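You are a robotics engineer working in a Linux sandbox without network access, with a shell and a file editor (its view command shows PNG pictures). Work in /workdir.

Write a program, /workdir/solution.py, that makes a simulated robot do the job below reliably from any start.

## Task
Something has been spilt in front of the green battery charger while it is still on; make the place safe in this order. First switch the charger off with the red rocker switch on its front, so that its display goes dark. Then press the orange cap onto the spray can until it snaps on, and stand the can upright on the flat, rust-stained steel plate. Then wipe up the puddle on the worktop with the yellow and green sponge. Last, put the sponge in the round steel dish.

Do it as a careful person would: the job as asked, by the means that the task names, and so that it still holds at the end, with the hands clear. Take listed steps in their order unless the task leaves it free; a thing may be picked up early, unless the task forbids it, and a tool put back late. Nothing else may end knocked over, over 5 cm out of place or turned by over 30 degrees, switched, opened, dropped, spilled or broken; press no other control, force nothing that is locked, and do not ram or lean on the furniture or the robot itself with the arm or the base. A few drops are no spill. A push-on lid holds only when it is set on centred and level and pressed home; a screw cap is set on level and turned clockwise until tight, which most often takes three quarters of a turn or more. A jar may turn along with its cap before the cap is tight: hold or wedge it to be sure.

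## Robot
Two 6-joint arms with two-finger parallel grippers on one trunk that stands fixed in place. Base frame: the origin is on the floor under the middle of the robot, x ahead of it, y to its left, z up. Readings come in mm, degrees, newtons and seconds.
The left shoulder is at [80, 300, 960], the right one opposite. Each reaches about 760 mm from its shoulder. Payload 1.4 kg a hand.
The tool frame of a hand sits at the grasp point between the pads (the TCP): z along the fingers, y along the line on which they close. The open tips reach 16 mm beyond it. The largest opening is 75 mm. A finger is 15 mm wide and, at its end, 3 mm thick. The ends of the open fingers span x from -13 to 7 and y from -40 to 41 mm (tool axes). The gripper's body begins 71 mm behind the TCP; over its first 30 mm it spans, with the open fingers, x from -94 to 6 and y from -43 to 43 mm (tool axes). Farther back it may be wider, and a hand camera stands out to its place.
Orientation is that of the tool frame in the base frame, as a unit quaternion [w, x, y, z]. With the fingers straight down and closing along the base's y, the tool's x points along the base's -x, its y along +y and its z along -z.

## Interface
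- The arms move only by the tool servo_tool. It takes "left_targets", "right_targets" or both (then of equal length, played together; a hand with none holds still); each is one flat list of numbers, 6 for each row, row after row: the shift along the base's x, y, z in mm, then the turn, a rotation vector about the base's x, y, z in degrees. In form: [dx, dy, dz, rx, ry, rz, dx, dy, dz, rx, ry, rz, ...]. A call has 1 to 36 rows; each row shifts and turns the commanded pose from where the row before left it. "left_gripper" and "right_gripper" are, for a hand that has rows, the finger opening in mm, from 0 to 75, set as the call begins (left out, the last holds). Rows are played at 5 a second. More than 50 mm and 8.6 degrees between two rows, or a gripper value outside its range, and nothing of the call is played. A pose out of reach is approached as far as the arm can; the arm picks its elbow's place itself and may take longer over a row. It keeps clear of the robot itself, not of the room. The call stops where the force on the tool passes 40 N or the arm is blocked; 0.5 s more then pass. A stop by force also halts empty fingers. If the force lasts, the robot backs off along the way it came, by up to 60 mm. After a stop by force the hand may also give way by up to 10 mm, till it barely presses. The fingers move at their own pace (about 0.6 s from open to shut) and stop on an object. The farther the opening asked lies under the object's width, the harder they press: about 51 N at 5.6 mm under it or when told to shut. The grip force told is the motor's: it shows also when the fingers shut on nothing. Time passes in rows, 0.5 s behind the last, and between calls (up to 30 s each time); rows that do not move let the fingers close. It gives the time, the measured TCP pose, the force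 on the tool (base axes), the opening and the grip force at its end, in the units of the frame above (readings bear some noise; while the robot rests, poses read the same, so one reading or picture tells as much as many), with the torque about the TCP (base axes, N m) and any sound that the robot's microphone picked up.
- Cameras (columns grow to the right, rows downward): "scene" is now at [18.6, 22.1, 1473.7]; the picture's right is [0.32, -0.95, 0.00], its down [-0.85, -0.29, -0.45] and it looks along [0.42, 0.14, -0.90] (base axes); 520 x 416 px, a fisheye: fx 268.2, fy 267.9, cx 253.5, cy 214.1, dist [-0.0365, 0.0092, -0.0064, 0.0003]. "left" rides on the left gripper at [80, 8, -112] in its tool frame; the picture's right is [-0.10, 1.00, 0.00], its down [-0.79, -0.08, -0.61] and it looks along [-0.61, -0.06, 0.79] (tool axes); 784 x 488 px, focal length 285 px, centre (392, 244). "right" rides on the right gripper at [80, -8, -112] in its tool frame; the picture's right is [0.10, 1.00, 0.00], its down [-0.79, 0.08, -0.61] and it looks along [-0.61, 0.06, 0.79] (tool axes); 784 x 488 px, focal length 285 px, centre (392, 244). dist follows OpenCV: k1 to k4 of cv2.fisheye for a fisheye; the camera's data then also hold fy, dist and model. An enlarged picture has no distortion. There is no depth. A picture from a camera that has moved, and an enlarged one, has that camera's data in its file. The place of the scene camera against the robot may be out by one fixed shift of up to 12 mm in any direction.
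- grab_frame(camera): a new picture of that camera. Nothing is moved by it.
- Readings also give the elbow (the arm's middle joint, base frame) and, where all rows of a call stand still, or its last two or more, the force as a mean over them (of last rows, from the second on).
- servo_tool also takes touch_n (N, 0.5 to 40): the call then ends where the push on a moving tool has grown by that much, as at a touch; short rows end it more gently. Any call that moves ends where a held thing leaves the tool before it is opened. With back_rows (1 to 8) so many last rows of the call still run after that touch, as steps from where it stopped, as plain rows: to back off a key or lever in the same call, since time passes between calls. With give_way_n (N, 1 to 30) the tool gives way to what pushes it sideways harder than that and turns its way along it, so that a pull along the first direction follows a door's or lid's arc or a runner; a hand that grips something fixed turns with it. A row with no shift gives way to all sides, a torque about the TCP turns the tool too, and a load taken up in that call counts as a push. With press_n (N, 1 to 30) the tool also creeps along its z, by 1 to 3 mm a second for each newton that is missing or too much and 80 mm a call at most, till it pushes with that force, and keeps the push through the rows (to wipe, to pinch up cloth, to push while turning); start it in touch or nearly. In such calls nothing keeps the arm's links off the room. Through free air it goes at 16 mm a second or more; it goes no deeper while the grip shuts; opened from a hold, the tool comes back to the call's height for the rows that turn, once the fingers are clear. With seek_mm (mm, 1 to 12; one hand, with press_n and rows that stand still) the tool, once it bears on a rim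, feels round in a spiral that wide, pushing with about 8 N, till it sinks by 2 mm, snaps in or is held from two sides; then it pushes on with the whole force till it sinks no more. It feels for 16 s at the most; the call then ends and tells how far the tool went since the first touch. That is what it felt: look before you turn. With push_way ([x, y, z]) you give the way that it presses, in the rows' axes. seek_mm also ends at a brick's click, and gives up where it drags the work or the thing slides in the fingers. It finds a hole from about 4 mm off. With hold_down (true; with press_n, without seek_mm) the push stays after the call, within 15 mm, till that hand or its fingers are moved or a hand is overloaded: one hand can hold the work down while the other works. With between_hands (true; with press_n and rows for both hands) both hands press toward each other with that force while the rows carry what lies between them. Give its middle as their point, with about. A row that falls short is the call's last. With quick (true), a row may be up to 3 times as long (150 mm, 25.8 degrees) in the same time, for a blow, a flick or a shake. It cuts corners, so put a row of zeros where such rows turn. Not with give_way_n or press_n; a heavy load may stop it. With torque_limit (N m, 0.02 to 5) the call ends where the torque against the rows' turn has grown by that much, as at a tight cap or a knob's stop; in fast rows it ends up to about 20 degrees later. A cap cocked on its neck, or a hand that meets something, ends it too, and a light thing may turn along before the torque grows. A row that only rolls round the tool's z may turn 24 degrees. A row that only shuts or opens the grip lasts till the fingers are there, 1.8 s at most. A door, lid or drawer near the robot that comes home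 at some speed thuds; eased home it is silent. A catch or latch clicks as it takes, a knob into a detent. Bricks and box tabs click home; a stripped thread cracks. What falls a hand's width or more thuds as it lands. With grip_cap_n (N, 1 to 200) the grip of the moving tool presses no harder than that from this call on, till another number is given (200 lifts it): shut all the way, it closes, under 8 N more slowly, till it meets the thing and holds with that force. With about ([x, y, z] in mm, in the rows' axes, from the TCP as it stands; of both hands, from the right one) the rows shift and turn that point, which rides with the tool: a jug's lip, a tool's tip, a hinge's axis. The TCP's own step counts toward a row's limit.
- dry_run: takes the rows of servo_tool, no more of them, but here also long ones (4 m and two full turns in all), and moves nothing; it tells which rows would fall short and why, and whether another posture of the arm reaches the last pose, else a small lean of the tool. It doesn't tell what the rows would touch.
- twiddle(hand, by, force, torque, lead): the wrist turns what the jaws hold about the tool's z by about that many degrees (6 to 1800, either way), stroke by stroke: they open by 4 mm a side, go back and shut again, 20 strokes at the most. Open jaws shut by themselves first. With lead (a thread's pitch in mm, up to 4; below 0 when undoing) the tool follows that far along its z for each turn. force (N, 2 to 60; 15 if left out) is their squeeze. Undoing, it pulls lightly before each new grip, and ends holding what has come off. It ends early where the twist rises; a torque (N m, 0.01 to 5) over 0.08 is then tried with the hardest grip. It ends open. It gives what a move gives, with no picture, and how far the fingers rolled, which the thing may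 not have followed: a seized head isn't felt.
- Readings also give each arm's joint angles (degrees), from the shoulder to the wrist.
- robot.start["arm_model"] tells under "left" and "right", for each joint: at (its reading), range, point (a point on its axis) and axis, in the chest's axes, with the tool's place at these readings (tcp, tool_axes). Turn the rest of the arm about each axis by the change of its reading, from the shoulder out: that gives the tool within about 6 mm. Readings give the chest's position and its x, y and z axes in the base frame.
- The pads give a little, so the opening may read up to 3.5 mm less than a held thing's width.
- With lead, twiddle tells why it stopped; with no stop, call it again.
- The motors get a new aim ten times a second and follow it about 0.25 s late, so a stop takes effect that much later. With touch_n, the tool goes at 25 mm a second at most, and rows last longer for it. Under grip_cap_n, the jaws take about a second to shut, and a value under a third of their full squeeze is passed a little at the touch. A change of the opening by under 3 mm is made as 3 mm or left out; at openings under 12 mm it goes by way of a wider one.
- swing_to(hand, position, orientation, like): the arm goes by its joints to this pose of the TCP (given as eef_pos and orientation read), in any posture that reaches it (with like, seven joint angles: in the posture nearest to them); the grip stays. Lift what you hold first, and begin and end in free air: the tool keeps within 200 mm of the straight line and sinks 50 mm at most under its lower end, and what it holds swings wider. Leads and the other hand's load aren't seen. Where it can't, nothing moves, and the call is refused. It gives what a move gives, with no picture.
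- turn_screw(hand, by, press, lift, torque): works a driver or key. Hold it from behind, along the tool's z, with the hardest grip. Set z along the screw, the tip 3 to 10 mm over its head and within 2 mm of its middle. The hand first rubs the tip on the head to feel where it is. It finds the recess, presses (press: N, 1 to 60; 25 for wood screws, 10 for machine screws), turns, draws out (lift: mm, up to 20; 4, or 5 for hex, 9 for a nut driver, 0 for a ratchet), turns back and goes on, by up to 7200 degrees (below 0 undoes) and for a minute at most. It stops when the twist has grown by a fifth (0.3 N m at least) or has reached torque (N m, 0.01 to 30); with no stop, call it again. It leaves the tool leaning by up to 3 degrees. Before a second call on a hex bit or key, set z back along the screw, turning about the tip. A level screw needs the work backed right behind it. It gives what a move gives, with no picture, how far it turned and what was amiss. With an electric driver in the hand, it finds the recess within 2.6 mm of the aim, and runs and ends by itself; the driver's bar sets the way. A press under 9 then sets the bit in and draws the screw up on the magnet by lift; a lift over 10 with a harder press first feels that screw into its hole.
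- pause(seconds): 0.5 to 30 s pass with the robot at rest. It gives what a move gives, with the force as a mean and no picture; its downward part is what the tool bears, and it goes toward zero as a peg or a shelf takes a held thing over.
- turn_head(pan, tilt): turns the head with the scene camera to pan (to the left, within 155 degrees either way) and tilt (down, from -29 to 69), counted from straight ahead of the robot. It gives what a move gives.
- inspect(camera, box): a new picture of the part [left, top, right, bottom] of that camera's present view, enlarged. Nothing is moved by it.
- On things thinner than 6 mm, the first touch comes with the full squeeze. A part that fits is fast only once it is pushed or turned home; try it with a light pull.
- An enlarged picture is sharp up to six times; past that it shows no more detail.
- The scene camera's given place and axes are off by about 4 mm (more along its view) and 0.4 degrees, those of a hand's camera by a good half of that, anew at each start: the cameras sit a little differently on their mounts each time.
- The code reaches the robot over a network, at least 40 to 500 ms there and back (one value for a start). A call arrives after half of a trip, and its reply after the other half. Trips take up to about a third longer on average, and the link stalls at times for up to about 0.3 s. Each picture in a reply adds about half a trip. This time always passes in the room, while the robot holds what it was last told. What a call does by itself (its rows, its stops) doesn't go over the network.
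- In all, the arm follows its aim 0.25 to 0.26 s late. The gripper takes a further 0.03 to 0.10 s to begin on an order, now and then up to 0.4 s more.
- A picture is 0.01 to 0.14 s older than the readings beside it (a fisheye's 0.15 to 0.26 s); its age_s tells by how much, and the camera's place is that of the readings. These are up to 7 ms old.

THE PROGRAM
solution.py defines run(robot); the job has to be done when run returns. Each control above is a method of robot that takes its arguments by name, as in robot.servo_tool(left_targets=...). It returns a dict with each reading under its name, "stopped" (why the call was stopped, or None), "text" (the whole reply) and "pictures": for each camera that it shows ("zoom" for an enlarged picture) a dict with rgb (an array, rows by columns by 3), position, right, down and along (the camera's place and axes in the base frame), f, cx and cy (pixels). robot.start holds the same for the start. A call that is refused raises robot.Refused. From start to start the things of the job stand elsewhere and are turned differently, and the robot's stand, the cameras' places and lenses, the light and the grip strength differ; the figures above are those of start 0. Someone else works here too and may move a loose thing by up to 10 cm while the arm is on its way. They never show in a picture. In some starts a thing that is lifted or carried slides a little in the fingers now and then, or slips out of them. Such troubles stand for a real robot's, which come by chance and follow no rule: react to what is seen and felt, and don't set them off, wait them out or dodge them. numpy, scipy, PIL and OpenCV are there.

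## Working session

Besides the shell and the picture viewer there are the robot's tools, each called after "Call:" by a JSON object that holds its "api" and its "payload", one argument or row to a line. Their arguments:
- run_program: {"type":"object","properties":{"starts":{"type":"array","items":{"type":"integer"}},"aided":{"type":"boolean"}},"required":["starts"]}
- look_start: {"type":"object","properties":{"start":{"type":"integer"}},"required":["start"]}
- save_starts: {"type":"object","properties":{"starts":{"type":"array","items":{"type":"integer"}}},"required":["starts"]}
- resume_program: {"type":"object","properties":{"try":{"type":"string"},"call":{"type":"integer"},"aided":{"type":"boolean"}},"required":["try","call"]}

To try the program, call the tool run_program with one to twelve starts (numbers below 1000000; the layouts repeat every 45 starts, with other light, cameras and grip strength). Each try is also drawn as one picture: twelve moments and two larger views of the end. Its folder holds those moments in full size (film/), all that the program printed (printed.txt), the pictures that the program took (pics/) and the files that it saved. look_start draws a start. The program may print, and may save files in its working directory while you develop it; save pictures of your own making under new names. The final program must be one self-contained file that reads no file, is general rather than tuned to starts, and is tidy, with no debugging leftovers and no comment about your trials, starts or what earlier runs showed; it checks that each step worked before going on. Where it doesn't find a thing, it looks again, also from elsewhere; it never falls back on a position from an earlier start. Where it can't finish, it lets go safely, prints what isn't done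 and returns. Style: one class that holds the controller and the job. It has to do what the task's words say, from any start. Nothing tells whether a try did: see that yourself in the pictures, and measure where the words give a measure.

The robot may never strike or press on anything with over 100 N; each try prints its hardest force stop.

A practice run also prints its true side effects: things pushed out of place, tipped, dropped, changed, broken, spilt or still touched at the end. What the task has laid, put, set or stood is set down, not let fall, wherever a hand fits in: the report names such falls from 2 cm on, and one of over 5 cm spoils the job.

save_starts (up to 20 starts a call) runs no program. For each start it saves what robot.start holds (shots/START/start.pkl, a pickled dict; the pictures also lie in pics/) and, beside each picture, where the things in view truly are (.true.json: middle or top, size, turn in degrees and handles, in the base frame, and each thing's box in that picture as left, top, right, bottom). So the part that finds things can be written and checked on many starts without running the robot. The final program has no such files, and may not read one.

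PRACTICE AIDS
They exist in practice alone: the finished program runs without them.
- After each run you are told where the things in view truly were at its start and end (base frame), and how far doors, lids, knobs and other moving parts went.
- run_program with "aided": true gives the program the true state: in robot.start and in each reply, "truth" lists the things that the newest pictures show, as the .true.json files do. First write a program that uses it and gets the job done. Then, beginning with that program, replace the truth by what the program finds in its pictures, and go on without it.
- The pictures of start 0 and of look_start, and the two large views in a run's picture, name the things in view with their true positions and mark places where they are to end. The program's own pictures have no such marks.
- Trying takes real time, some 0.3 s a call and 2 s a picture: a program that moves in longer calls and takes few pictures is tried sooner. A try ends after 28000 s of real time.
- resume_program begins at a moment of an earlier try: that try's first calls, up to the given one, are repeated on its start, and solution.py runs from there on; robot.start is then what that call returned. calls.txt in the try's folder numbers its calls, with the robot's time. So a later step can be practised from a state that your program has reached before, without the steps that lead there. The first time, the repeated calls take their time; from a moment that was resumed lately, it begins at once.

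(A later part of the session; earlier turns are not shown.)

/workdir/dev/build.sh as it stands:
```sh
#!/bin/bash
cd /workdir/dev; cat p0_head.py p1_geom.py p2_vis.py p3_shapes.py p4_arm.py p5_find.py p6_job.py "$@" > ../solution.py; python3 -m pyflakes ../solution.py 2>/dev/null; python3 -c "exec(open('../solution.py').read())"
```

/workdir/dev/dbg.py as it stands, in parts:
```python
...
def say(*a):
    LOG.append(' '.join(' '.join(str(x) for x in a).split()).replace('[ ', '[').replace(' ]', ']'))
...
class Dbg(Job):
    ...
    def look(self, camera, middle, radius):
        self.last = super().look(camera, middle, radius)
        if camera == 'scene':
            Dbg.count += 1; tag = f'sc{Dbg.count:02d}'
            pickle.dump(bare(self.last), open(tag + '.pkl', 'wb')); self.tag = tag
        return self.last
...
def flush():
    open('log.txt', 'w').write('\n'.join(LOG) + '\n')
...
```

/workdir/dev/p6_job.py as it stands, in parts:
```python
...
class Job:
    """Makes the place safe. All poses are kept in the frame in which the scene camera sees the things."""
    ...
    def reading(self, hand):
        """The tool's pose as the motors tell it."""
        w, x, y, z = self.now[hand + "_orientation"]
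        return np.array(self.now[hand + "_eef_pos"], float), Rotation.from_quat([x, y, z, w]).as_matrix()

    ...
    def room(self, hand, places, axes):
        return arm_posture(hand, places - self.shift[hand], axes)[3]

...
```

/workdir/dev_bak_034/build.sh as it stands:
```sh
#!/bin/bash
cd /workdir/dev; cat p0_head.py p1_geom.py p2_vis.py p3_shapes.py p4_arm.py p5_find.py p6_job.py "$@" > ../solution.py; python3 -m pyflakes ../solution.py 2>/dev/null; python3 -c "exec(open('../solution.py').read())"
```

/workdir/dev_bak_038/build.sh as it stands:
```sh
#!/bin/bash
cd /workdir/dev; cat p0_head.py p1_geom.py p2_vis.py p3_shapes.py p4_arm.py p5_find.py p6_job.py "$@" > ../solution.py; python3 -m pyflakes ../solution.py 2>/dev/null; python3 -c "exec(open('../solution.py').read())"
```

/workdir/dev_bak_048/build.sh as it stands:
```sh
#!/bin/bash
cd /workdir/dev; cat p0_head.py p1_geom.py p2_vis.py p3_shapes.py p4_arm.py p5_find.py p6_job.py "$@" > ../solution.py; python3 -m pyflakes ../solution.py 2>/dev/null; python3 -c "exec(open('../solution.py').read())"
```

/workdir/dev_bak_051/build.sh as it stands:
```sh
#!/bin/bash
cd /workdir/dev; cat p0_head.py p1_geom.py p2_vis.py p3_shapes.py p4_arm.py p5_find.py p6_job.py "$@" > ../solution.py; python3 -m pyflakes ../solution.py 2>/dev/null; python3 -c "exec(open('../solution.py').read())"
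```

View /workdir/runs/055_start207/film.png

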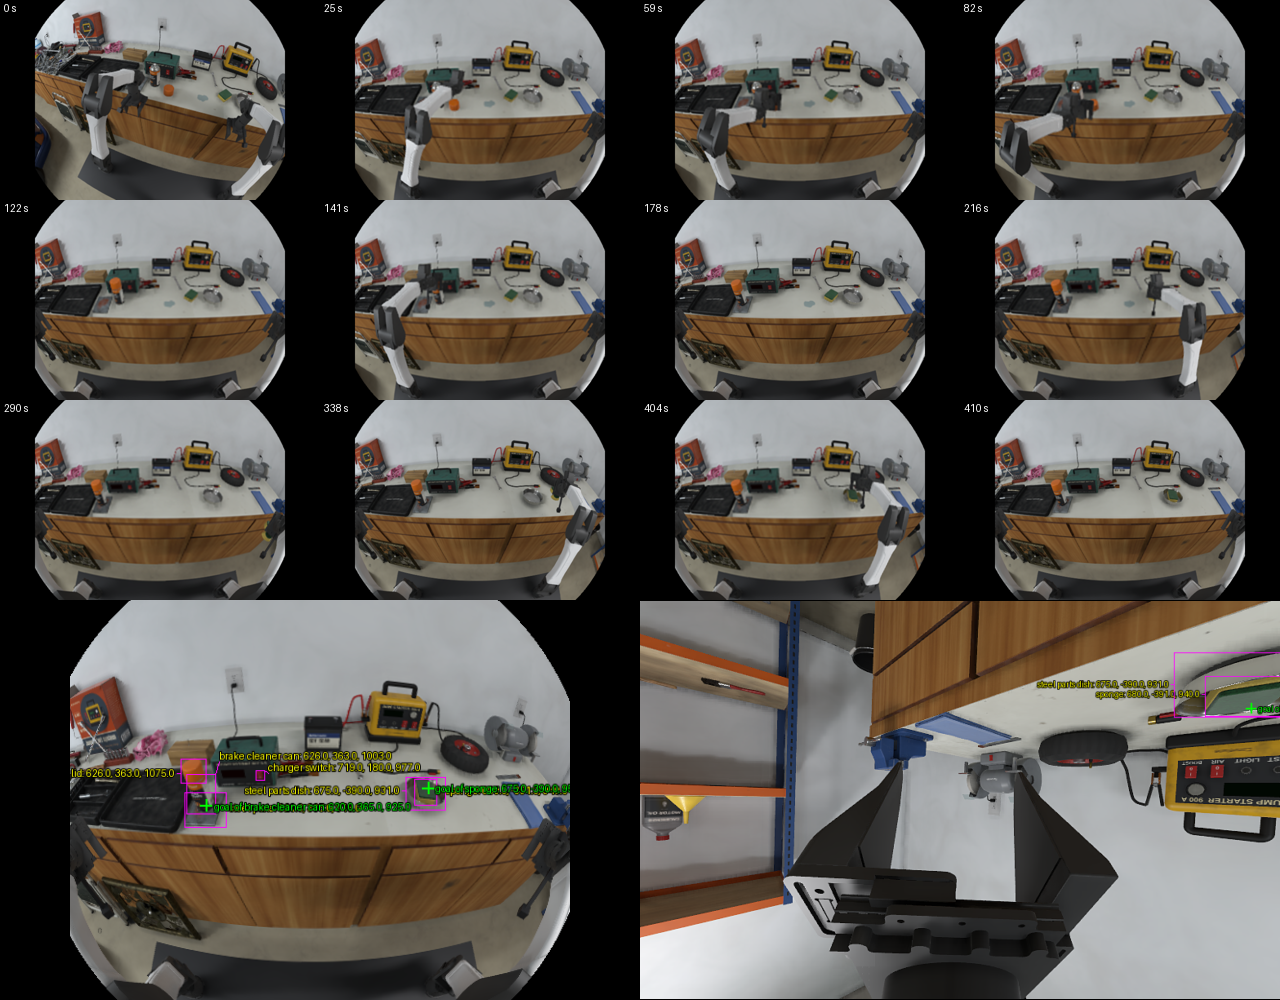

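```bash
cd /workdir; cat dev/dbg.py; cat dev/p4_arm.py
```

```text
import pickle, time, traceback, sys
np.set_printoptions(precision=1, suppress=True, linewidth=200)
_fit = fit
LOG = []
FITS = []
def fit(pic, outline, place, axes, shifts, slack):
    out = _fit(pic, outline, place, axes, shifts, slack)
    FITS.append((outline, place, axes, out))
    return out
def say(*a):
    LOG.append(' '.join(' '.join(str(x) for x in a).split()).replace('[ ', '[').replace(' ]', ']'))
def bare(pic):
    return {k: v for k, v in pic.items() if k in ('rgb','position','right','down','along','f','cx','cy')}
def caller():
    names = [f.name for f in traceback.extract_stack() if f.name not in ('servo','follow','move','settle','caller','attempt','run','place_held','measure','check_held','<module>')]
    return '/'.join(names[-2:])
class Dbg(Job):
    count = 0
    def __init__(self, robot):
        super().__init__(robot)
        class Spy:
            def __getattr__(s, k): return getattr(robot, k)
            def servo_tool(s, **k):
                r = robot.servo_tool(**k)
                if r['stopped']: say('  STOP', r['stopped'][:70])
                if 'out of reach' in r['text']: say('  SHORT', [l for l in r['text'].split('\n') if 'out of reach' in l])
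                return r
        self.robot = Spy()
    def servo(self, hand, rows, **o):
        w = step_between(self.aim[hand], rows[-1]); n = len(self.heard)
        try: super().servo(hand, rows, **o)
        finally:
            p, a = self.pose(hand)
            say(f"t{self.now['time']:.0f} {caller()} n{len(rows)} {w[:3]} > {p} op{self.opening(hand):.0f} g{self.now[hand+'_grip_force']:.0f}", self.heard[n:], *[l for l in self.now['text'].split('\n') if not l.startswith(('left', 'right', 'chest', 'time', 'head', 'heard', 'stop'))])
    def measure(self, pic, name, place, axes, *a, **k):
        try:
            return super().measure(pic, name, place, axes, *a, **k)
        finally:
            ol, p0, a0, (p, ax, sh) = FITS[-1]
            im = pic['rgb'][..., ::-1].copy()
            for P, N, c in ol(pic, p, ax):
                for u in project(pic, P): cv2.circle(im, (int(u[0]*16), int(u[1]*16)), 14, (0, 255, 0), -1, cv2.LINE_AA, 4)
            Dbg.count += 1; tag = f'fit{Dbg.count:02d}_{name.replace(" ", "")}'
            cv2.imwrite(tag + '.jpg', im[::-1, ::-1])
            pickle.dump((bare(pic), name, place, axes, a, k), open(tag + '.pkl', 'wb'))
            h = 126 * ('can' in name)
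            say(f'  {tag} {caller()} d {p+h*ax[:,2]-place-h*axes[:,2]} rot {turn_between(axes,ax)} share {sh:.2f}')
    def register(self, hand, *a, **k):
        super().register(hand, *a, **k)
        LOG[-1] += ' '.join(f' shift {self.shift[hand]} skew {turn_between(np.eye(3), self.skew[hand])}'.split(' ')).replace('  ', ' ')
    def settle(self, hand, place, axes, way, within=1.8, step=15.0):
        n = len(LOG)
        try: super().settle(hand, place, axes, way, within, step)
        finally:
            k = len(LOG) - n; LOG[-1] += ' '.join(f' SETTLE x{k} w{within} miss {step_between(self.pose(hand), (place, axes))} bias {self.bias[hand][:3]}'.split(' ')).replace('  ', ' ')
    def look(self, camera, middle, radius):
        self.last = super().look(camera, middle, radius)
        if camera == 'scene':
            Dbg.count += 1; tag = f'sc{Dbg.count:02d}'
            pickle.dump(bare(self.last), open(tag + '.pkl', 'wb')); self.tag = tag
        return self.last
    def survey(self, *a, **k):
        try: return super().survey(*a, **k)
        finally: say('SURVEY', self.tag, self.edge, *[f'{n} {p[:2]} {heading(ax[:,0]):.0f};' for n, (p, ax) in self.things.items()])
    def check_held(self, hand):
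        if self.load[hand] == 'sponge':
            place, axes = self.held_pose(hand); Dbg.count += 1
            pickle.dump((bare(self.look(hand, place, 130)), place, axes, self.things, caller()), open(f'held{Dbg.count}.pkl', 'wb'))
        return super().check_held(hand)
    def recheck(self, near, *out):
        old = dict(self.things); moved = super().recheck(near, *out); res = []
        for n, (p, a) in old.items():
            if n not in ('charger', 'rocker', *out) and apart(p, near) < 250:
                s = SPOTTERS[n](self.last); res.append(f'{n}: ' + (f'{apart(s[0], p):.0f}mm {s[2]:.2f};' if s else 'unseen;'))
        say('RECHECK', self.tag, caller(), *res, 'MOVED' if moved else '', *moved)
        return moved
    def display_lit(self, hand):
        g = super().display_lit(hand); say('GLOW', g); return g
    def wet_patches(self, *a):
        w = super().wet_patches(*a); say('WET', self.tag, [len(p) for p in w] or None, *[p.mean(0)[:2] for p in w])
        return w
    def attempt(self, action):
        def wrapped():
            try: action()
            except Exception as e:
                say('TROUBLE', action.__name__, repr(e)); raise
        say('STEP', action.__name__)
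        return super().attempt(wrapped)
def flush():
    open('log.txt', 'w').write('\n'.join(LOG) + '\n')
def run(robot):
    try: Dbg(robot).run()
    finally: flush()
_fit_dish = fit_dish
def fit_dish(pic, place):
    out = _fit_dish(pic, place); say('DISH', out[0] - place, f'{out[1]:.2f}'); Dbg.count += 1
    pickle.dump((bare(pic), place), open(f'dish{Dbg.count}.pkl', 'wb'))
    return out
# ---------------------------------------------------------------- reach and clearance

def arm_foot(hand):
    return np.array([60.0, 300.0 * SIDE[hand], 960.0])


def arm_posture(hand, places, axes):
    """Wrist, wrist pitch joint and elbow for tool poses, and the room left to the joints' limits."""
    foot = arm_foot(hand)
    wrist = places + axes @ [-44.0, 0.0, -166.4]
    out = unit((wrist - foot) * [1, 1, 0])
    across, fingers = np.cross(UP, out), axes[..., 2]
    sideways = np.sum(fingers * across, -1, keepdims=True)
    link = unit(fingers - sideways * across)
    pitch_joint, shoulder = wrist - 74 * link, foot + 20 * out
    ahead, above = np.sum((pitch_joint - shoulder) * out, -1), pitch_joint[..., 2] - foot[2]
    span = np.hypot(ahead, above)
    upper = np.arctan2(ahead, above) - np.arccos(np.clip((264 ** 2 + span ** 2 - 252.2 ** 2) / (528 * span), -1, 1))
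    elbow = shoulder + 264 * (out * np.sin(upper)[..., None] + UP * np.cos(upper)[..., None])
    forearm = pitch_joint - elbow
    bend = wrap(np.degrees(np.arctan2(np.sum(link * out, -1), link[..., 2])
                           - np.arctan2(np.sum(forearm * out, -1), forearm[..., 2])) - 13.76)
    roll = np.degrees(np.arccos(np.clip(np.sum(np.cross(across, link) * axes[..., 0], -1), -1, 1)))
    room = np.min([516 - span, span - 150, 2 * (88 - np.abs(bend)), 2 * (118 - roll),
                   2 * (80 - np.degrees(np.arcsin(np.abs(sideways[..., 0]).clip(0, 1))))], 0)
    return wrist, pitch_joint, elbow, np.minimum(room, np.linalg.norm((places - foot)[..., :2], axis=-1) - 245)


def arm_joints(hand, place, axes):
    """A point on each joint's axis and the axes, from the wrist to the shoulder."""
    wrist, pitch_joint, elbow, _ = arm_posture(hand, place, axes)
    out = unit((wrist - arm_foot(hand)) * [1, 1, 0])
    across = np.cross(UP, out)
    return (np.array([wrist, wrist, pitch_joint, elbow, arm_foot(hand) + 20 * out, arm_foot(hand)]),
            np.array([axes[:, 2], np.cross(across, unit(wrist - pitch_joint)), across, across, across, UP]))


def joint_turns(hand, old, new):
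    """About how many degrees each joint turns between two near poses."""
    pivots, lines = arm_joints(hand, *old)
    rates = np.c_[np.radians(np.cross(lines, old[0] - pivots)), lines]
    return np.linalg.lstsq(rates.T, step_between(old, new), rcond=1e-3)[0]


def aim_for(hand, place, axes, force, senses):
    """The pose to command so that the soft joints, turning in these senses, hold a pose while it exerts a force."""
    pivots, lines = arm_joints(hand, place, axes)
    torques = np.sum(np.cross(place - pivots, force) * lines, 1) / 1000
    for pivot, line, lead in zip(pivots, lines, np.degrees(torques / JOINT_STIFFNESS) + senses * JOINT_LAG):
        place, axes = pivot + turn(lead * line) @ (place - pivot), turn(lead * line) @ axes
    return place, axes


def hand_spheres(hand, opening):
    """Rows of x, y, z and radius, in tool axes, that cover the fingers, the body and the camera."""
    spheres = []
    for z, back, thick in ((13, -3, 3), (0, -13, 4), (-15, -21, 8), (-30, -33, 13), (-45, -52, 18), (-60, -88, 22)):
        for x in np.linspace(back + thick / 2, 6 - thick / 2, 2 + int(-back / 25)):
            spheres += [(x, side * (opening + thick) / 2, z, thick / 2) for side in (-1, 1)]
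    spheres += [(x, y, z, 10) for x in (-84, -57, -31, -4) for y in (-34, -11, 11, 34) for z in (-80, -95)]
    spheres += [(-44, 0, -125, 36), (-44, 0, -166, 46), (83, 8 * SIDE[hand], -116, 16)]
    spheres += [(x, 5 * SIDE[hand], -122, 7) for x in (0, 15, 30, 45, 60)]
    return np.array(spheres, float)


def solid(middle, height, radius=0.0, size=(0.0, 0.0), yaw=0.0):
    """An upright obstacle on the worktop: a rectangle widened all round by a radius."""
    return np.array([middle[0], middle[1], 0.0]), turn([0, 0, yaw]), np.array(size) / 2, radius, WORKTOP + height


def distance_to(obstacle, points):
    middle, axes, half, radius, top = obstacle
    outside = np.abs(((points - middle) @ axes)[..., :2]) - half
    flat = np.linalg.norm(np.maximum(outside, 0), axis=-1) + np.minimum(outside.max(-1), 0) - radius
    above = points[..., 2] - top
    return np.hypot(np.maximum(flat, 0), np.maximum(above, 0)) + np.minimum(np.maximum(flat, above), 0)


def in_sight(eye, points, obstacles, margin):
    """Which points no obstacle hides from an eye."""
    free, ways = np.ones(points.shape[:-1], bool), unit(eye - points)
    for obstacle in obstacles:
        near = free & (distance_to(obstacle, points) < 300)
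        for length in range(0, 280, 10):
            free[near] = distance_to(obstacle, points[near] + length * ways[near]) > margin
            near &= free
    return free


def clearance(hand, places, axes, spheres, obstacles):
    """For each tool pose, the least gap of the hand and the forearm to the obstacles."""
    wrist, pitch_joint, elbow, _ = arm_posture(hand, places, axes)
    links = [pitch_joint + share * (elbow - pitch_joint) for share in (0, 0.2, 0.4, 0.6)] + [(wrist + pitch_joint) / 2]
    points = np.concatenate([places[:, None] + spheres[:, :3] @ axes.swapaxes(1, 2), np.stack(links, 1)], 1)
    radii = np.r_[spheres[:, 3], np.full(len(links), 42.0)]
    return np.min([np.min(distance_to(obstacle, points) - radii, 1) for obstacle in obstacles], 0)


def between(start, goal, count):
    """Poses on the straight way from one pose to another, the first left out."""
    share = np.arange(1, count + 1)[:, None] / count
    return start[0] + share * (goal[0] - start[0]), turn(share * turn_between(start[1], goal[1])) @ start[1]


def solids_of(name, place, yaw):
    """The obstacles that stand for a thing."""
    shapes = {"charger": [(CHARGER_SIZE[2] + 3, 0, CHARGER_SIZE[:2]), (174, 8, (0, 120))],
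              "can": [(140, 33), (CAN_HEIGHT, 18)], "cap": [(CAP_HEIGHT, 33)],
              "capped can": [(CAP_SEAT + CAP_HEIGHT, 33)],
              "plate": [(PLATE_SIZE[2], 0, PLATE_SIZE[:2])],
              "sponge": [(SPONGE_SIZE[2], 8, np.array(SPONGE_SIZE[:2]) - 16)],
              "dish": [(DISH_HEIGHT, DISH_RADIUS + 1)]}
    return [solid(place, *shape, yaw=yaw) for shape in shapes.get(name, [])]


def parking(hand):
    return np.array([240.0, 520 * SIDE[hand], 1110.0]), tool_axes(50 * SIDE[hand], 55)
```

```bash
cd /workdir; sed -n 278,600p dev/p6_job.py
```

```text
                    moved.append(name)
        return moved

    def doubt(self, name):
        """Breaks a step off, once for each thing, so that a thing that seems to have been moved is sought anew."""
        if name not in self.doubted:
            self.doubted.add(name)
            raise RuntimeError(f"the {name} seems to have been moved")

    def mind_neighbours(self, near, *left_out):
        """Breaks a step off if a thing that could be in the hand's way round a point seems to have been moved."""
        for name in self.recheck(near, "plate", *left_out):
            self.doubt(name)

    def raised(self, name, height):
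        """Puts right the place of a thing that stands so high over the worktop."""
        (place, axes), eye = self.things[name], self.head_view["position"]
        self.things[name] = place + (eye - place) * height / (eye[2] - place[2]), axes
        return self.things[name][0]

    def measure(self, pic, name, place, axes, span, least=0.42, slides=(0, 0, 0)):
        """A thing's pose in a hand camera's picture, sought within span mm of a guess, or where it may have slid."""
        tilt = TILT_SLACK.get(name, 3) * (1 if span > 12 else 0.4)
        steps = np.linspace(-span, span, min(int(span), 36) + 1)
        depths = steps[::9] if 20 < span < 50 else [0]
        way = unit(place + BALLS[name][0] * axes[:, 2] - pic["position"])
        across = unit(np.cross(pic["down"], way))
        shifts = grid(steps, steps, depths) @ np.array([across, np.cross(way, across), way])
        shifts = (shifts[:, None] + slides).reshape(-1, 3)
        place, axes, share = fit(pic, OUTLINES[name], place, axes, shifts, (20, 20, 20, tilt, tilt, 3))
        if share < least:
            raise RuntimeError(f"the {name} is not where it was")
        return place, axes

    def register(self, hand, name, seen):
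        """Corrects the hand's pose so that a thing which its camera has seen is where it is known to stand."""
        if name != "rocker" and apart(seen[0], self.things[name][0]) > 22:
            self.doubt(name)
        tool = self.pose(hand)[0]
        fix = np.eye(3) if name == "rocker" else swing(seen[1][:, 2], UP)
        self.skew[hand] = fix @ self.skew[hand]
        self.shift[hand] = self.shift[hand] + self.things[name][0] - tool - fix @ (seen[0] - tool)
        self.things[name] = self.things[name][0], fix @ seen[1] if name == "sponge" else self.things[name][1]

    def sight(self, hand, name, span):
        """Sets the hand right by the thing it is coming to, if all round that is still in its place."""
        place, axes = self.things[name]
        self.mind_neighbours(place, name)
        pic = self.look(hand, place + BALLS[name][0] * UP, BALLS[name][1] + span)
        self.register(hand, name, self.measure(pic, name, place, axes, span))

    # ------------------------------------------------------------ holding

    def gripping(self, hand):
        return self.opening(hand) > 15 and self.now[hand + "_grip_force"] > 1.2

    def take_up(self, hand, name, opening):
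        """Shuts the fingers on a thing."""
        self.grip(hand, opening)
        if not self.gripping(hand):
            raise RuntimeError(f"the fingers did not shut on the {name}")
        self.load[hand] = name
        self.note_held(hand, self.things.pop(name))

    def note_held(self, hand, pose):
        place, axes = self.pose(hand)
        self.held[hand] = axes.T @ (pose[0] - place), axes.T @ pose[1]

    def held_pose(self, hand):
        place, axes = self.pose(hand)
        return place + axes @ self.held[hand][0], axes @ self.held[hand][1]

    def check_held(self, hand):
        """Makes sure that the load is still there, and measures how it lies in the fingers where that shows."""
        name, (place, axes) = self.load[hand], self.held_pose(hand)
        if not self.gripping(hand):
            raise RuntimeError(f"the {name} has slipped out of the fingers")
        if name == "sponge":
            return
        pic = self.look(hand, place + BALLS[name][0] * axes[:, 2], BALLS[name][1] + 14)
        with contextlib.suppress(RuntimeError):
            if name == "cap":
                self.note_held(hand, self.measure(pic, name, place, axes, 14))
            else:
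                inward = unit((pic["position"] - place) * [1, 1, 0])
                slides = grid(np.arange(-63, 8, 7), np.arange(-5, 26, 5)) @ np.array([UP, inward])
                seen = self.measure(pic, name, place, axes, 4, slides=slides)
                if not -5 < seen[0][2] - place[2] < 8:
                    self.note_held(hand, seen)

    def pose_for_held(self, hand, foot, yaw=0.0):
        """The tool's pose with which its load stands upright at a place, turned by so many degrees."""
        (place, axes), held = self.pose(hand), self.held_pose(hand)
        fix = turn([0, 0, yaw]) @ swing(held[1][:, 2], UP)
        return foot + fix @ (place - held[0]), fix @ axes

    def place_held(self, hand, foot, within, yaw=0.0):
        self.settle(hand, *self.pose_for_held(hand, foot, yaw), -UP, within, 12)

    def turn_outward(self, hand, place):
        """The turn about the vertical that makes the fingers point away from the shoulder at a place."""
        return wrap(self.radial(hand, place) + 90 - heading(self.pose(hand)[1][:, 1]))

    def set_down(self, hand, foot):
        """Lowers the load until it bears on what is under it, lets it go and draws the hand away."""
        self.place_held(hand, foot + 10 * UP, 3.5)
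        self.press(hand, -UP, 10, 2.5 if self.load[hand] == "capped can" else 1)
        self.release(hand)

    def release(self, hand):
        name, pose = self.load[hand], self.held_pose(hand)
        self.grip(hand, 75)
        self.load[hand], self.things[name] = None, pose
        place, axes = self.pose(hand)
        away = 36 * UP if name == "sponge" else -95 * unit(axes[:, 2] * [1, 1, 0])
        self.move(hand, place + away, step=12)

    def free_spots(self, near, radius, *left_out):
        """Dry places on the worktop with so much room round them, the nearest to a point first."""
        spots = grid(self.edge + np.arange(radius + 10, 240, 15), near[1] + np.arange(-150, 151, 15), [WORKTOP])
        gaps = [distance_to(obstacle, spots) for obstacle in self.obstacles("worktop", *left_out)]
        if self.puddle is not None:
            gaps.append(np.linalg.norm(spots[:, None] - self.puddle[::10], axis=2).min(1))
        spots = spots[np.min(gaps, 0) > radius]
        return spots[np.argsort(np.linalg.norm((spots - near)[:, :2], axis=1))]

    # ------------------------------------------------------------ the charger

    def find_rocker(self):
        place, axes = self.things["charger"]
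        place = place + axes @ ROCKER_PLACE
        steps = np.arange(-20, 21, 2.0)
        place, _, share = fit(self.look("scene", place, 70), rocker_outline, place, axes @ turn([0, 12, 0]),
                              grid([0], steps, steps) @ axes.T, (0.01, 20, 20, 0.01, 0.01, 0.01))
        if share < 0.4:
            raise RuntimeError("the rocker switch is not to be seen")
        self.things["rocker"] = place, axes @ turn([0, 12, 0])
        return place, axes

    def press_rocker(self, hand):
        """Presses the lower half of the rocker with the shut fingers until it clicks."""
        rocker, front = self.find_rocker()
        inward, spot = front[:, 0], rocker + front @ [-2, 0, -10]
        choices = grid(np.arange(-20, 51, 5), np.arange(50, 86, 5), np.arange(-100, 101, 20))
        axes = front @ np.array([tool_axes(*choice) for choice in choices])
        fingers = axes[..., 2]
        stations = [spot + 4 * inward - 16 * fingers, spot - 10 * inward - 30 * fingers, spot - 76 * fingers]
        spheres, obstacles = hand_spheres(hand, 0), self.obstacles("charger")
        gap = np.min([clearance(hand, places, axes, spheres, obstacles) for places in stations], 0)
        room = np.minimum(self.room(hand, stations[0], axes), self.room(hand, spot - 136 * fingers, axes))
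        seen = np.mean([in_sight(spot + axes @ [80, 0, -back], np.tile(rocker, (len(axes), 1)), obstacles, margin)
                        for back in (188, 248) for margin in (5, 15)], 0)
        score = np.minimum(gap, room).clip(None, 30) - 0.02 * np.abs(choices[:, 2]) - 8 * (1 - seen)
        score[fingers @ inward < 0.6] = 0
        if score.max() < 3:
            raise RuntimeError("there is no free way to the rocker switch")
        axes = axes[np.argmax(score)]
        touching = spot - 16 * axes[:, 2]
        self.grip(hand, 0)
        self.travel(hand, touching - 120 * axes[:, 2], axes)
        self.sight(hand, "rocker", 36)
        for dip, force in ((14, 8), (20, 10), (10, 11)):
            way = front @ turn([0, dip, 0])[:, 0]
            self.settle(hand, touching - 60 * axes[:, 2], axes, axes[:, 2], 4)
            self.sight(hand, "rocker", 12)
            self.settle(hand, touching - 10 * way, axes, way)
            self.press(hand, way, 14, force)
            self.move(hand, touching - 20 * way, axes)
            self.clicked = "click" in self.heard
            if self.clicked:
                break
        self.move(hand, touching - 100 * axes[:, 2], axes)

    def display_lit(self, hand):
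        """Whether the display glows, seen from far to the left; if the can hides it even so, the click has to tell."""
        self.travel(hand, *self.eased(hand, np.array([290.0, 570.0, 1100.0]), tool_axes(-15, 66)))
        self.grip(hand, 75)
        place, axes = self.things["charger"]
        pic = self.look(hand, place + BALLS["charger"][0] * UP, 250)
        seen = self.measure(pic, "charger", place, axes, 100, 0.3)
        free = in_sight(pic["position"], place + DIGITS @ axes.T, self.obstacles("charger"), 8)
        if free.mean() < 0.2:
            return not self.clicked
        return coverage(pic, "glow", seen[0] + DIGITS[free] @ seen[1].T) > 0.04

    def switch_off(self, hand="left"):
        self.survey("charger", "can", "cap")
        if not self.clicked:
            self.press_rocker(hand)
        if self.display_lit(hand):
            self.clicked = False
            raise RuntimeError("the display is still lit")
        self.park(hand)

    # ------------------------------------------------------------ the can

    def take_cap(self, hand):
        """Takes the cap from the side, leaning so that the hand can also bring it over the can."""
        cap, can = self.things["cap"][0], self.things["can"][0]
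        choices = grid(np.arange(-40, 61, 5), np.arange(44, 70, 2))
        axes = np.array([tool_axes(*choice) for choice in choices])
        hold, ahead = cap + CAP_GRIP * UP, unit(axes[..., 2] * [1, 1, 0])
        spheres = hand_spheres(hand, 75)
        gap = np.min([clearance(hand, hold - back * ahead, axes, spheres, self.obstacles("cap", "worktop"))
                      for back in (0, 25, 50)], 0)
        ground = np.min([clearance(hand, hold - back * ahead, axes, spheres, self.obstacles(*self.things))
                         for back in (0, 50)], 0)
        over_can = np.array([tool_axes(self.radial(hand, can), lean) for lean in choices[:, 1]])
        room = self.room(hand, hold, axes), self.room(hand, can + (CAN_HEIGHT + 12 + CAP_GRIP) * UP, over_can)
        askew = np.abs(choices[:, 0] - self.radial(hand, cap))
        score = np.min([gap, 2 * ground, *room], 0).clip(None, 25) - 0.01 * askew
        best = np.argmax(score)
        if score[best] < 2:
            raise RuntimeError("there is no free way to the cap")
        axes, ahead = axes[best], ahead[best]
        self.grip(hand, 75)
        self.travel(hand, *self.eased(hand, hold - 90 * ahead + 35 * UP, axes))
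        self.sight(hand, "cap", 36)
        self.settle(hand, *self.eased(hand, hold - 48 * ahead + 6 * UP, axes), ahead, 4)
        self.sight(hand, "cap", 12)
        self.settle(hand, hold, axes, ahead, step=10)
        self.sight(hand, "cap", 8)
        if np.linalg.norm(hold - self.pose(hand)[0]) > 2:
            self.settle(hand, hold, axes, ahead)
        self.take_up(hand, "cap", 0)
        self.move(hand, hold + 25 * UP, step=10)
        self.check_held(hand)

    def align_cap(self, hand, span):
        """Measures the held cap and the can from the same place."""
        self.check_held(hand)
        can = self.things["can"]
        pic = self.look(hand, can[0] + 125 * UP, 95 + span)
        self.register(hand, "can", self.measure(pic, "can", *can, span, 0.7))

    def view_of_can(self, hand):
        """A pose short of the can from which its band shows between the held cap and the picture's edge."""
        can = self.things["can"][0]
        out = level(self.radial(hand, can))
        foot = can + CAN_HEIGHT * UP - 95 * out
        place, axes = self.pose_for_held(hand, foot, self.turn_outward(hand, can))
        view = carried(self.mount(hand), axes, place)
        way = rays(view, [view["cx"], 0]) + 1.5 * unit(foot - CAP_RADIUS * out - view["position"])
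        band = can + BAND_TOP * UP - CAN_RADIUS * out - view["position"]
        return place + max(band[2] - way[2] * (band @ out) / (way @ out), -15) * UP, axes

    def snap_cap(self, hand):
        """Sets the held cap on the can, centred and level, and presses it until it snaps."""
        can = self.things["can"][0]
        self.travel(hand, *self.view_of_can(hand), 20)
        self.align_cap(hand, 36)
        self.settle(hand, *self.view_of_can(hand), np.zeros(3), 5)
        self.align_cap(hand, 20)
        self.place_held(hand, can + (CAN_HEIGHT + 8) * UP - 45 * level(self.radial(hand, can)), 5)
        for force in (20, 22, 23, 24):
            self.place_held(hand, can + (CAN_HEIGHT + 8) * UP, 2.5)
            self.move(hand, *self.pose_for_held(hand, can + (CAP_SEAT + 16) * UP), 6)
            self.align_cap(hand, 12)
            if apart(self.held_pose(hand)[0], can) < 8:
                self.place_held(hand, can + (CAP_SEAT + 9) * UP, 1.6)
                self.press(hand, -UP, 7, force)
                self.snapped = "snap" in self.heard
                if self.snapped:
                    break
            self.move(hand, self.pose(hand)[0] + 20 * UP, step=10)
        else:
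            raise RuntimeError("the cap does not snap on")
        self.release(hand)

    def cap_can(self, hand="left"):
        if not self.load[hand] and not self.snapped:
            self.survey("can", "cap")
            self.take_cap(hand)
        elif not self.snapped:
            self.survey("can")
        if not self.snapped:
            self.snap_cap(hand)
            self.park(hand)
        self.survey("capped can")

    def take_can(self, hand):
        """Takes the capped can round its body, leaning so that the hand can also bring it over the plate."""
        can, plate = self.things["capped can"][0], self.things["plate"][0] + PLATE_SIZE[2] * UP
        choices = grid(np.arange(-30, 41, 5), np.arange(56, 71, 2))
        axes = np.array([tool_axes(*choice) for choice in choices])
        hold, ahead = can + CAN_GRIP * UP, unit(axes[..., 2] * [1, 1, 0])
        gap = np.min([clearance(hand, hold - back * ahead, axes, hand_spheres(hand, 75), self.obstacles("capped can"))
                      for back in (0, 50)], 0)
        onward = np.array([tool_axes(self.radial(hand, plate), lean) for lean in choices[:, 1]])
        room = np.minimum(self.room(hand, hold + 50 * UP, axes), self.room(hand, plate + (CAN_GRIP + 50) * UP, onward))
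        score = np.minimum(gap, room).clip(None, 25) - 0.02 * np.abs(choices - [self.radial(hand, can), 56]) @ [1, 5]
        best = np.argmax(score)
        if score[best] < 2:
            raise RuntimeError("there is no free way to the can")
        axes, ahead = axes[best], ahead[best]
        self.grip(hand, 75)
        self.travel(hand, hold - 100 * ahead, axes)
        self.sight(hand, "capped can", 36)
        self.settle(hand, hold - 52 * ahead, axes, ahead, 3)
        self.sight(hand, "capped can", 10)
        self.settle(hand, hold, axes, ahead, 2.2, 10)
        self.take_up(hand, "capped can", 0)
        place = self.pose(hand)[0]
        self.follow(hand, [(place, axes, share * CAN_WEIGHT * UP) for share in (0.5, 1)])
        self.settle(hand, place + CAN_LIFT * UP, axes, np.zeros(3), 5, 6)

    def carry_can(self, hand, foot):
        """Brings the can's foot to a place in short stages, minding after each how it hangs in the fingers."""
        for _ in range(30):
            self.check_held(hand)
            here = self.held_pose(hand)[0]
            way = (foot - here) * [1, 1, 0]
            beside = min(distance_to(obstacle, np.r_[here[:2], WORKTOP]) for obstacle in self.obstacles("worktop"))
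            if self.pose(hand)[0][2] - here[2] > CAN_GRIP + self.slide_limit and beside > CAN_RADIUS + 8:
                self.slide_limit += 10
                self.press(hand, -UP, max(here[2] - WORKTOP, 1), 2.5)
                self.release(hand)
                raise RuntimeError("the can has slid down in the fingers")
            if abs(foot[2] - here[2]) > 8:
                goal = here + (foot[2] - here[2]) * UP
            elif np.linalg.norm(way) > 5:
                goal = foot - way * max(1 - 28 / np.linalg.norm(way), 0)
            else:
```

```bash
cd /workdir; cat > dev/dbg_scrub.py <<'E'

class Dbg2(Dbg):
    def follow(self, hand, path):
        if len(path) < 50:
            return super().follow(hand, path)
        say('SCRUB', len(path), 'held', self.held[hand][0], 'axes z', path[0][1][:, 2] * 100)
        for i in range(0, len(path), 5):
            part = path[i:i + 5]
            try:
                super().follow(hand, part)
            finally:
                p, a, f = part[-1]
                say('   row', i + len(part), 'plan', p, 'push', f, 'room', self.room(hand, p[None], a[None]), 'F', np.array(self.now[hand + '_wrist_force']),
                    'J', np.array(self.now[hand + '_joint angles']), 'aim', self.aim[hand][0])
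                if self.now['stopped']:
                    self.look('scene', p, 260)
def run(robot):
    try: Dbg2(robot).run()
    finally: flush()
E
dev/build.sh dbg.py dbg_scrub.py
```

```text
(no output)
```

Call:
{"api": "run_program", "payload": {
  "starts": [207,212]
}}

```text
start 207: the program ran to its end; ended at 321 s after 245 calls; force stops 0; side effects: none; picture: runs/056_start207/film.png
truly, at the start (base frame, mm): charger switch middle [719.0, 180.0, 979.0], turned to 12.0 degrees (shut -12.0, open 12.0); brake cleaner can middle [652.0, 247.0, 991.0], turned -121.0 degrees; steel plate middle [620.0, 365.0, 916.0], turned 0.0 degrees; sponge middle [695.0, -236.0, 926.0]; steel parts dish middle [675.0, -390.0, 931.0], turned -100.0 degrees; lid middle [600.0, 140.0, 933.0], turned -90.0 degrees; eighth drawer middle [710.0, -505.0, 757.0], slid to 0.0 (shut 0.0, open 420.0); battery charger middle [800.0, 240.0, 997.0], turned -90.0 degrees; seventh drawer middle [710.0, 49.0, 757.0], slid to 0.0 (shut 0.0, open 420.0); socket case lid middle [671.0, 634.0, 920.0], turned to -0.0 degrees (shut 180.0, open 0.0); red charger lead middle [817.0, 187.0, 921.0]; black charger lead middle [830.0, 236.0, 915.0]; sixth drawer middle [710.0, 580.0, 757.0], slid to 0.0 (shut 0.0, open 420.0)
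truly, at the end (base frame, mm): charger switch middle [719.0, 180.0, 977.0], turned to -12.0 degrees (shut -12.0, open 12.0); brake cleaner can middle [621.0, 365.0, 1003.0], turned -110.0 degrees; steel plate middle [620.0, 365.0, 916.0], turned 0.0 degrees; sponge middle [675.0, -390.0, 940.0]; steel parts dish middle [675.0, -390.0, 931.0], turned -100.0 degrees; lid middle [621.0, 365.0, 1075.0], turned -67.0 degrees
truly, parts that move: charger switch turns from -12 (shut) to 12 (open) degrees: 12 at the start, -12 to 12 on the way, -12 at the end; eighth drawer slides from 0 (shut) to 420 (open) mm: 0 at the start, 0 to 0 on the way, 0 at the end; seventh drawer slides from 0 (shut) to 420 (open) mm: 0 at the start, 0 to 0 on the way, 0 at the end; socket case lid turns from 180 (shut) to 0 (open) degrees: -0 at the start, -0 to -0 on the way, -0 at the end; sixth drawer slides from 0 (shut) to 420 (open) mm: 0 at the start, 0 to 0 on the way, 0 at the end; nail slides from 0 (shut) to 32 (open) mm: 0 at the start, 0 to 0 on the way, 0 at the end; test button slides from 0 (shut) to 2 (open) mm: -0 at the start, -0 to -0 on the way, -0 at the end; light button slides from 0 (shut) to 2 (open) mm: -0 at the start, -0 to -0 on the way, -0 at the end
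The job is done.

start 212: the program ran to its end; ended at 381 s after 219 calls; force stops 0; side effects: none; picture: runs/056_start212/film.png
truly, at the start (base frame, mm): charger switch middle [669.0, 180.0, 979.0], turned to 12.0 degrees (shut -12.0, open 12.0); brake cleaner can middle [510.0, 221.0, 991.0], turned 178.0 degrees; steel plate middle [560.0, 339.0, 916.0], turned 1.0 degrees; sponge middle [611.0, -200.0, 926.0]; steel parts dish middle [625.0, -403.0, 931.0], turned -52.0 degrees; lid middle [550.0, 140.0, 933.0], turned -90.0 degrees; eighth drawer middle [660.0, -505.0, 757.0], slid to 0.0 (shut 0.0, open 420.0); air chuck middle [775.0, -492.0, 919.0], turned -180.0 degrees; 13 mm wrench middle [816.0, -160.0, 914.0], turned 10.0 degrees; air hose middle [841.0, -325.0, 916.0]
truly, at the end (base frame, mm): charger switch middle [669.0, 180.0, 977.0], turned to -12.0 degrees (shut -12.0, open 12.0); brake cleaner can middle [562.0, 341.0, 1003.0], turned -167.0 degrees; steel plate middle [560.0, 339.0, 916.0], turned 1.0 degrees; sponge middle [629.0, -402.0, 940.0]; steel parts dish middle [625.0, -403.0, 931.0], turned -52.0 degrees; lid middle [562.0, 341.0, 1075.0], turned -140.0 degrees; socket case lid middle [621.0, 634.0, 920.0], turned to -0.0 degrees (shut 180.0, open 0.0)
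truly, parts that move: charger switch turns from -12 (shut) to 12 (open) degrees: 12 at the start, -12 to 12 on the way, -12 at the end; eighth drawer slides from 0 (shut) to 420 (open) mm: 0 at the start, 0 to 0 on the way, 0 at the end; socket case lid turns from 180 (shut) to 0 (open) degrees: -0 at the start, -0 to -0 on the way, -0 at the end; seventh drawer slides from 0 (shut) to 420 (open) mm: 0 at the start, 0 to 0 on the way, 0 at the end; nail slides from 0 (shut) to 32 (open) mm: 0 at the start, 0 to 0 on the way, 0 at the end; sixth drawer slides from 0 (shut) to 420 (open) mm: 0 at the start, 0 to 0 on the way, 0 at the end; test button slides from 0 (shut) to 2 (open) mm: -0 at the start, -0 to -0 on the way, -0 at the end; light button slides from 0 (shut) to 2 (open) mm: -0 at the start, -0 to -0 on the way, -0 at the end
The job is done.
```

```bash
cd /workdir; cp final_054.py solution.py; grep -E "SCRUB|^row|WET|TROUBLE|STOP" runs/056_start207/log.txt | cut -c1-220; echo; grep -E "SCRUB|^row|WET|TROUBLE|STOP" runs/056_start212/log.txt | cut -c1-220 | head -12; cut -c1-60 runs/055_start212/calls.txt | sed -n 1,60p | tr '\n' ';'
```

```text
WET sc51 [1383] [626.5 -79.4]
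STOP stopped in row 2 (right hand): the held thing left the tool; the comma
STOP stopped in row 2 (right hand): the held thing left the tool; the comma
SCRUB 105 held [13.7 -0.8 24.2] axes z [76.2 28.9 -58.]
row 5 plan [573.1 -18. 935.2] push [-0. -0. -1.3] room [85.9] F [-3. -1.4 1.4] J [29.7 36.6 0. 81. 8.6 97. 5.9] aim [576.5 -23.6 918.7]
row 10 plan [583.7 -46.1 935.2] push [0.8 -2.2 -4.] room [89.7] F [4.3 3.6 3.6] J [25.9 36.3 0. 82.4 7.7 94.4 3.7] aim [582.3 -74.4 902.7]
row 15 plan [601.3 -92.9 935.2] push [0.8 -2.2 -4.] room [92.] F [1. 2.9 2.6] J [20.1 36. 0. 83.2 7.5 89.6 0.] aim [598.9 -119.8 903.4]
row 20 plan [618.9 -139.7 935.2] push [0.8 -2.2 -4.] room [89.1] F [-7.3 0.5 2.6] J [13.8 36.2 0. 82.3 8.9 85.2 -3.3] aim [616.3 -165.2 900.6]
row 25 plan [615.4 -130.3 935.2] push [-0.8 2.2 -4.] room [90.1] F [7. -0.3 3.] J [15.6 36.5 0. 82. 8.5 85.2 -2.8] aim [599.9 -121.8 902.8]
row 30 plan [597.8 -83.5 935.2] push [-0.8 2.2 -4.] room [92.] F [1.8 -2.2 2.1] J [21.5 36. 0. 82.8 7.9 89.7 0.6] aim [582.5 -76.7 903.5]
row 35 plan [580.2 -36.7 935.2] push [-0.8 2.2 -4.] room [88.7] F [-8.9 -6.2 2.2] J [27.7 36.4 0. 81.8 9.1 94.2 4.4] aim [566. -30.9 900.7]
row 40 plan [594.2 -31.5 935.2] push [0.8 -2.2 -4.] room [74.7] F [-1.7 2.8 3.9] J [27.1 39.9 0. 76.2 11.4 95.3 4.1] aim [593.4 -60.4 901.7]
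row 45 plan [611.8 -78.3 935.2] push [0.8 -2.2 -4.] room [78.] F [3.2 3.1 4.5] J [21.2 39.4 0. 77.3 10.1 90.6 0.9] aim [609.9 -105.9 902.4]
row 50 plan [629.4 -125.1 935.2] push [0.8 -2.2 -4.] room [76.2] F [-7. -0.6 1.1] J [15.1 39.5 0. 76.6 11.4 86.6 -2.6] aim [628.3 -151.1 902.7]
row 55 plan [632.9 -134.4 935.2] push [-0.8 2.2 -4.] room [75.2] F [2. -1.6 2.5] J [14.2 40. 0. 76.2 11. 83.6 -3.3] aim [617.5 -125. 901.9]
row 60 plan [615.3 -87.6 935.2] push [-0.8 2.2 -4.] room [78.] F [8.5 0.3 4.1] J [20.3 39.3 0. 77.5 9.9 88.9 0.] aim [600. -79.9 902.5]
row 65 plan [597.7 -40.8 935.2] push [-0.8 2.2 -4.] room [75.8] F [-4.4 -4.6 1.8] J [26.5 39.5 0. 76.5 11.2 93.1 3.5] aim [584.1 -33.7 902.6]
row 70 plan [604.6 -16.9 935.2] push [1.3 -1.2 -4.] room [59.5] F [2.5 4.3 5.] J [28.1 43.4 0. 69.8 14.5 96.2 4.6] aim [604.4 -40.3 900.4]
row 75 plan [622.2 -63.7 935.2] push [0.8 -2.2 -4.] room [63.7] F [1. 3.4 3.4] J [22.3 43.1 0. 70.9 12.9 91.5 1.5] aim [621. -92. 901.4]
row 80 plan [639.8 -110.5 935.2] push [0.8 -2.2 -4.] room [62.9] F [-5.7 1.2 1.9] J [16.6 43.1 0. 71. 12.6 87.3 -1.8] aim [639.3 -137.2 903.]
row 85 plan [650.4 -138.5 935.2] push [-0.3 0.7 -4.] room [60.] F [3.5 -0.3 3.] J [13.4 43.6 0. 69.6 14.2 83. -3.5] aim [638.3 -139.9 897.7]
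row 90 plan [632.8 -91.7 935.2] push [-0.8 2.2 -4.] room [63.8] F [8.8 0.7 4.] J [19.1 43. 0. 71.1 12.3 87.7 -0.6] aim [617.5 -83. 901.5]
row 95 plan [615.2 -44.9 935.2] push [-0.8 2.2 -4.] room [62.6] F [-3.8 -4.2 2.2] J [25. 43.1 0. 70.9 12.8 92.3 2.7] aim [601.7 -36.8 903.3]
row 100 plan [601.1 -7.5 935.2] push [-0.6 1.5 -2.6] room [58.1] F [4.5 0.6 3.6] J [29.3 44.4 0. 67.7 15.4 96.2 5.4] aim [594.6 -3.7 910.2]
row 105 plan [601.1 -7.5 965.2] push [0. 0. 0.] room [47.5] F [-6.3 -3.6 -4.4] J [29.1 43.9 0. 62.9 20. 96.7 5.4] aim [610.7 -10.8 972.7]
WET sc81 None

WET sc51 [1346] [583.2 -77.5]
STOP stopped in row 4 (right hand): the held thing left the tool; the comma
SCRUB 105 held [22.5 -0.1 12.2] axes z [74. 31.4 -59.5]
row 5 plan [542.1 -15.6 935.4] push [-0. -0. -1.3] room [110.7] F [-5. -2.2 1.5] J [31.8 30.9 0. 89.6 6.2 96.7 6.1] aim [539.8 -17.6 919.4]
row 10 plan [553.8 -43.2 935.4] push [0.9 -2.2 -4.] room [114.5] F [4.4 5.2 3.3] J [27.8 30.5 0. 91. 5.5 93.6 3.9] aim [547.3 -67.4 904.3]
row 15 plan [573.2 -89.3 935.4] push [0.9 -2.2 -4.] room [116.6] F [2.4 3.8 2.7] J [21.7 30.2 0. 91.4 5.5 88.9 0.3] aim [565.9 -111.9 905.2]
row 20 plan [592.7 -135.3 935.4] push [0.9 -2.2 -4.] room [113.1] F [-4. 2.6 3.2] J [15.1 30.9 0. 90.1 6.7 83.8 -3.6] aim [585.4 -156.4 902.4]
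row 25 plan [588.8 -126.1 935.4] push [-0.9 2.2 -4.] room [114.3] F [7.4 -0.8 4.1] J [16.6 30.9 0. 90.3 6.2 83.8 -3.3] aim [567.7 -115.8 904.4]
row 30 plan [569.3 -80. 935.4] push [-0.9 2.2 -4.] room [116.6] F [3.5 -0.8 1.1] J [23.1 30.1 0. 91.8 5. 89.3 0.5] aim [548.6 -71.5 905.1]
row 35 plan [549.9 -34. 935.4] push [-0.9 2.2 -4.] room [113.5] F [-3.2 -5.2 2.1] J [29.6 30.1 0. 91.5 5.6 93.9 4.4] aim [530.3 -26.5 903.2]
row 40 plan [564.3 -27.9 935.4] push [0.9 -2.2 -4.] room [99.] F [4.6 6. 5.2] J [28.8 33.6 0. 85.6 8.7 94.3 4.2] aim [558.4 -52.8 903.3]
row 45 plan [583.8 -73.9 935.4] push [0.9 -2.2 -4.] room [102.1] F [4.2 5.2 3.7] J [22.8 33.5 0. 86.2 7.5 89.4 0.8] aim [576.9 -97.4 904.1]
1 1.4 s swing_to;2 4.2 s servo_tool;3 6.1 s swing_to;4 9.0 s servo_tool;5 10.7 s turn_head;6 11.1 s grab_frame;7 11.8 s inspect;8 13.1 s inspect;9 14.5 s inspect;10 15.6 s inspect;11 18.7 s servo_tool;12 21.0 s servo_tool;13 24.6 s servo_tool;14 26.9 s servo_tool;15 27.4 s inspect;16 28.2 s grab_frame;17 28.9 s inspect;18 31.8 s servo_tool;19 33.6 s servo_tool;20 34.1 s inspect;21 35.0 s inspect;22 37.7 s servo_tool;23 44.0 s servo_tool;24 45.3 s servo_tool;25 46.9 s servo_tool;26 50.1 s servo_tool;27 54.2 s servo_tool;28 56.6 s servo_tool;29 57.1 s inspect;30 60.9 s servo_tool;31 62.4 s turn_head;32 62.8 s grab_frame;33 63.5 s inspect;34 64.8 s inspect;35 66.2 s inspect;36 68.9 s servo_tool;37 74.5 s servo_tool;38 74.9 s inspect;39 75.7 s inspect;40 78.2 s servo_tool;41 78.7 s inspect;42 79.5 s inspect;43 82.1 s servo_tool;44 84.0 s servo_tool;45 86.0 s servo_tool;46 86.4 s inspect;47 87.2 s inspect;48 89.3 s servo_tool;49 91.0 s servo_tool;50 93.2 s servo_tool;51 94.8 s servo_tool;52 95.3 s inspect;53 98.4 s servo_tool;54 101.0 s servo_tool;55 103.2 s servo_tool;56 103.6 s inspect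;57 104.3 s inspect;58 106.0 s servo_tool;59 106.5 s inspect;60 107.2 s inspect;
```

```bash
cd /workdir; cat > dev/peek.py <<'E'

def run(robot):
    np.set_printoptions(precision=1, suppress=True, linewidth=200)
    print(robot.start['text'][:1500])
    job = Job(robot)
    p, a = job.reading('right')
    print('axes', a.T * 100)
    print('camera', p + a @ [80, -8, -112])
    job.head_view = robot.grab_frame(camera='scene')['pictures']['scene']
    cv2.imwrite('peek_scene.png', job.look('scene', p - 50 * a[:, 2], 170)['rgb'][..., ::-1])
    cv2.imwrite('peek_right.png', robot.grab_frame(camera='right')['pictures']['right']['rgb'][::-1, ::-1, ::-1])
E
dev/build.sh peek.py
```

```text
(no output)
```

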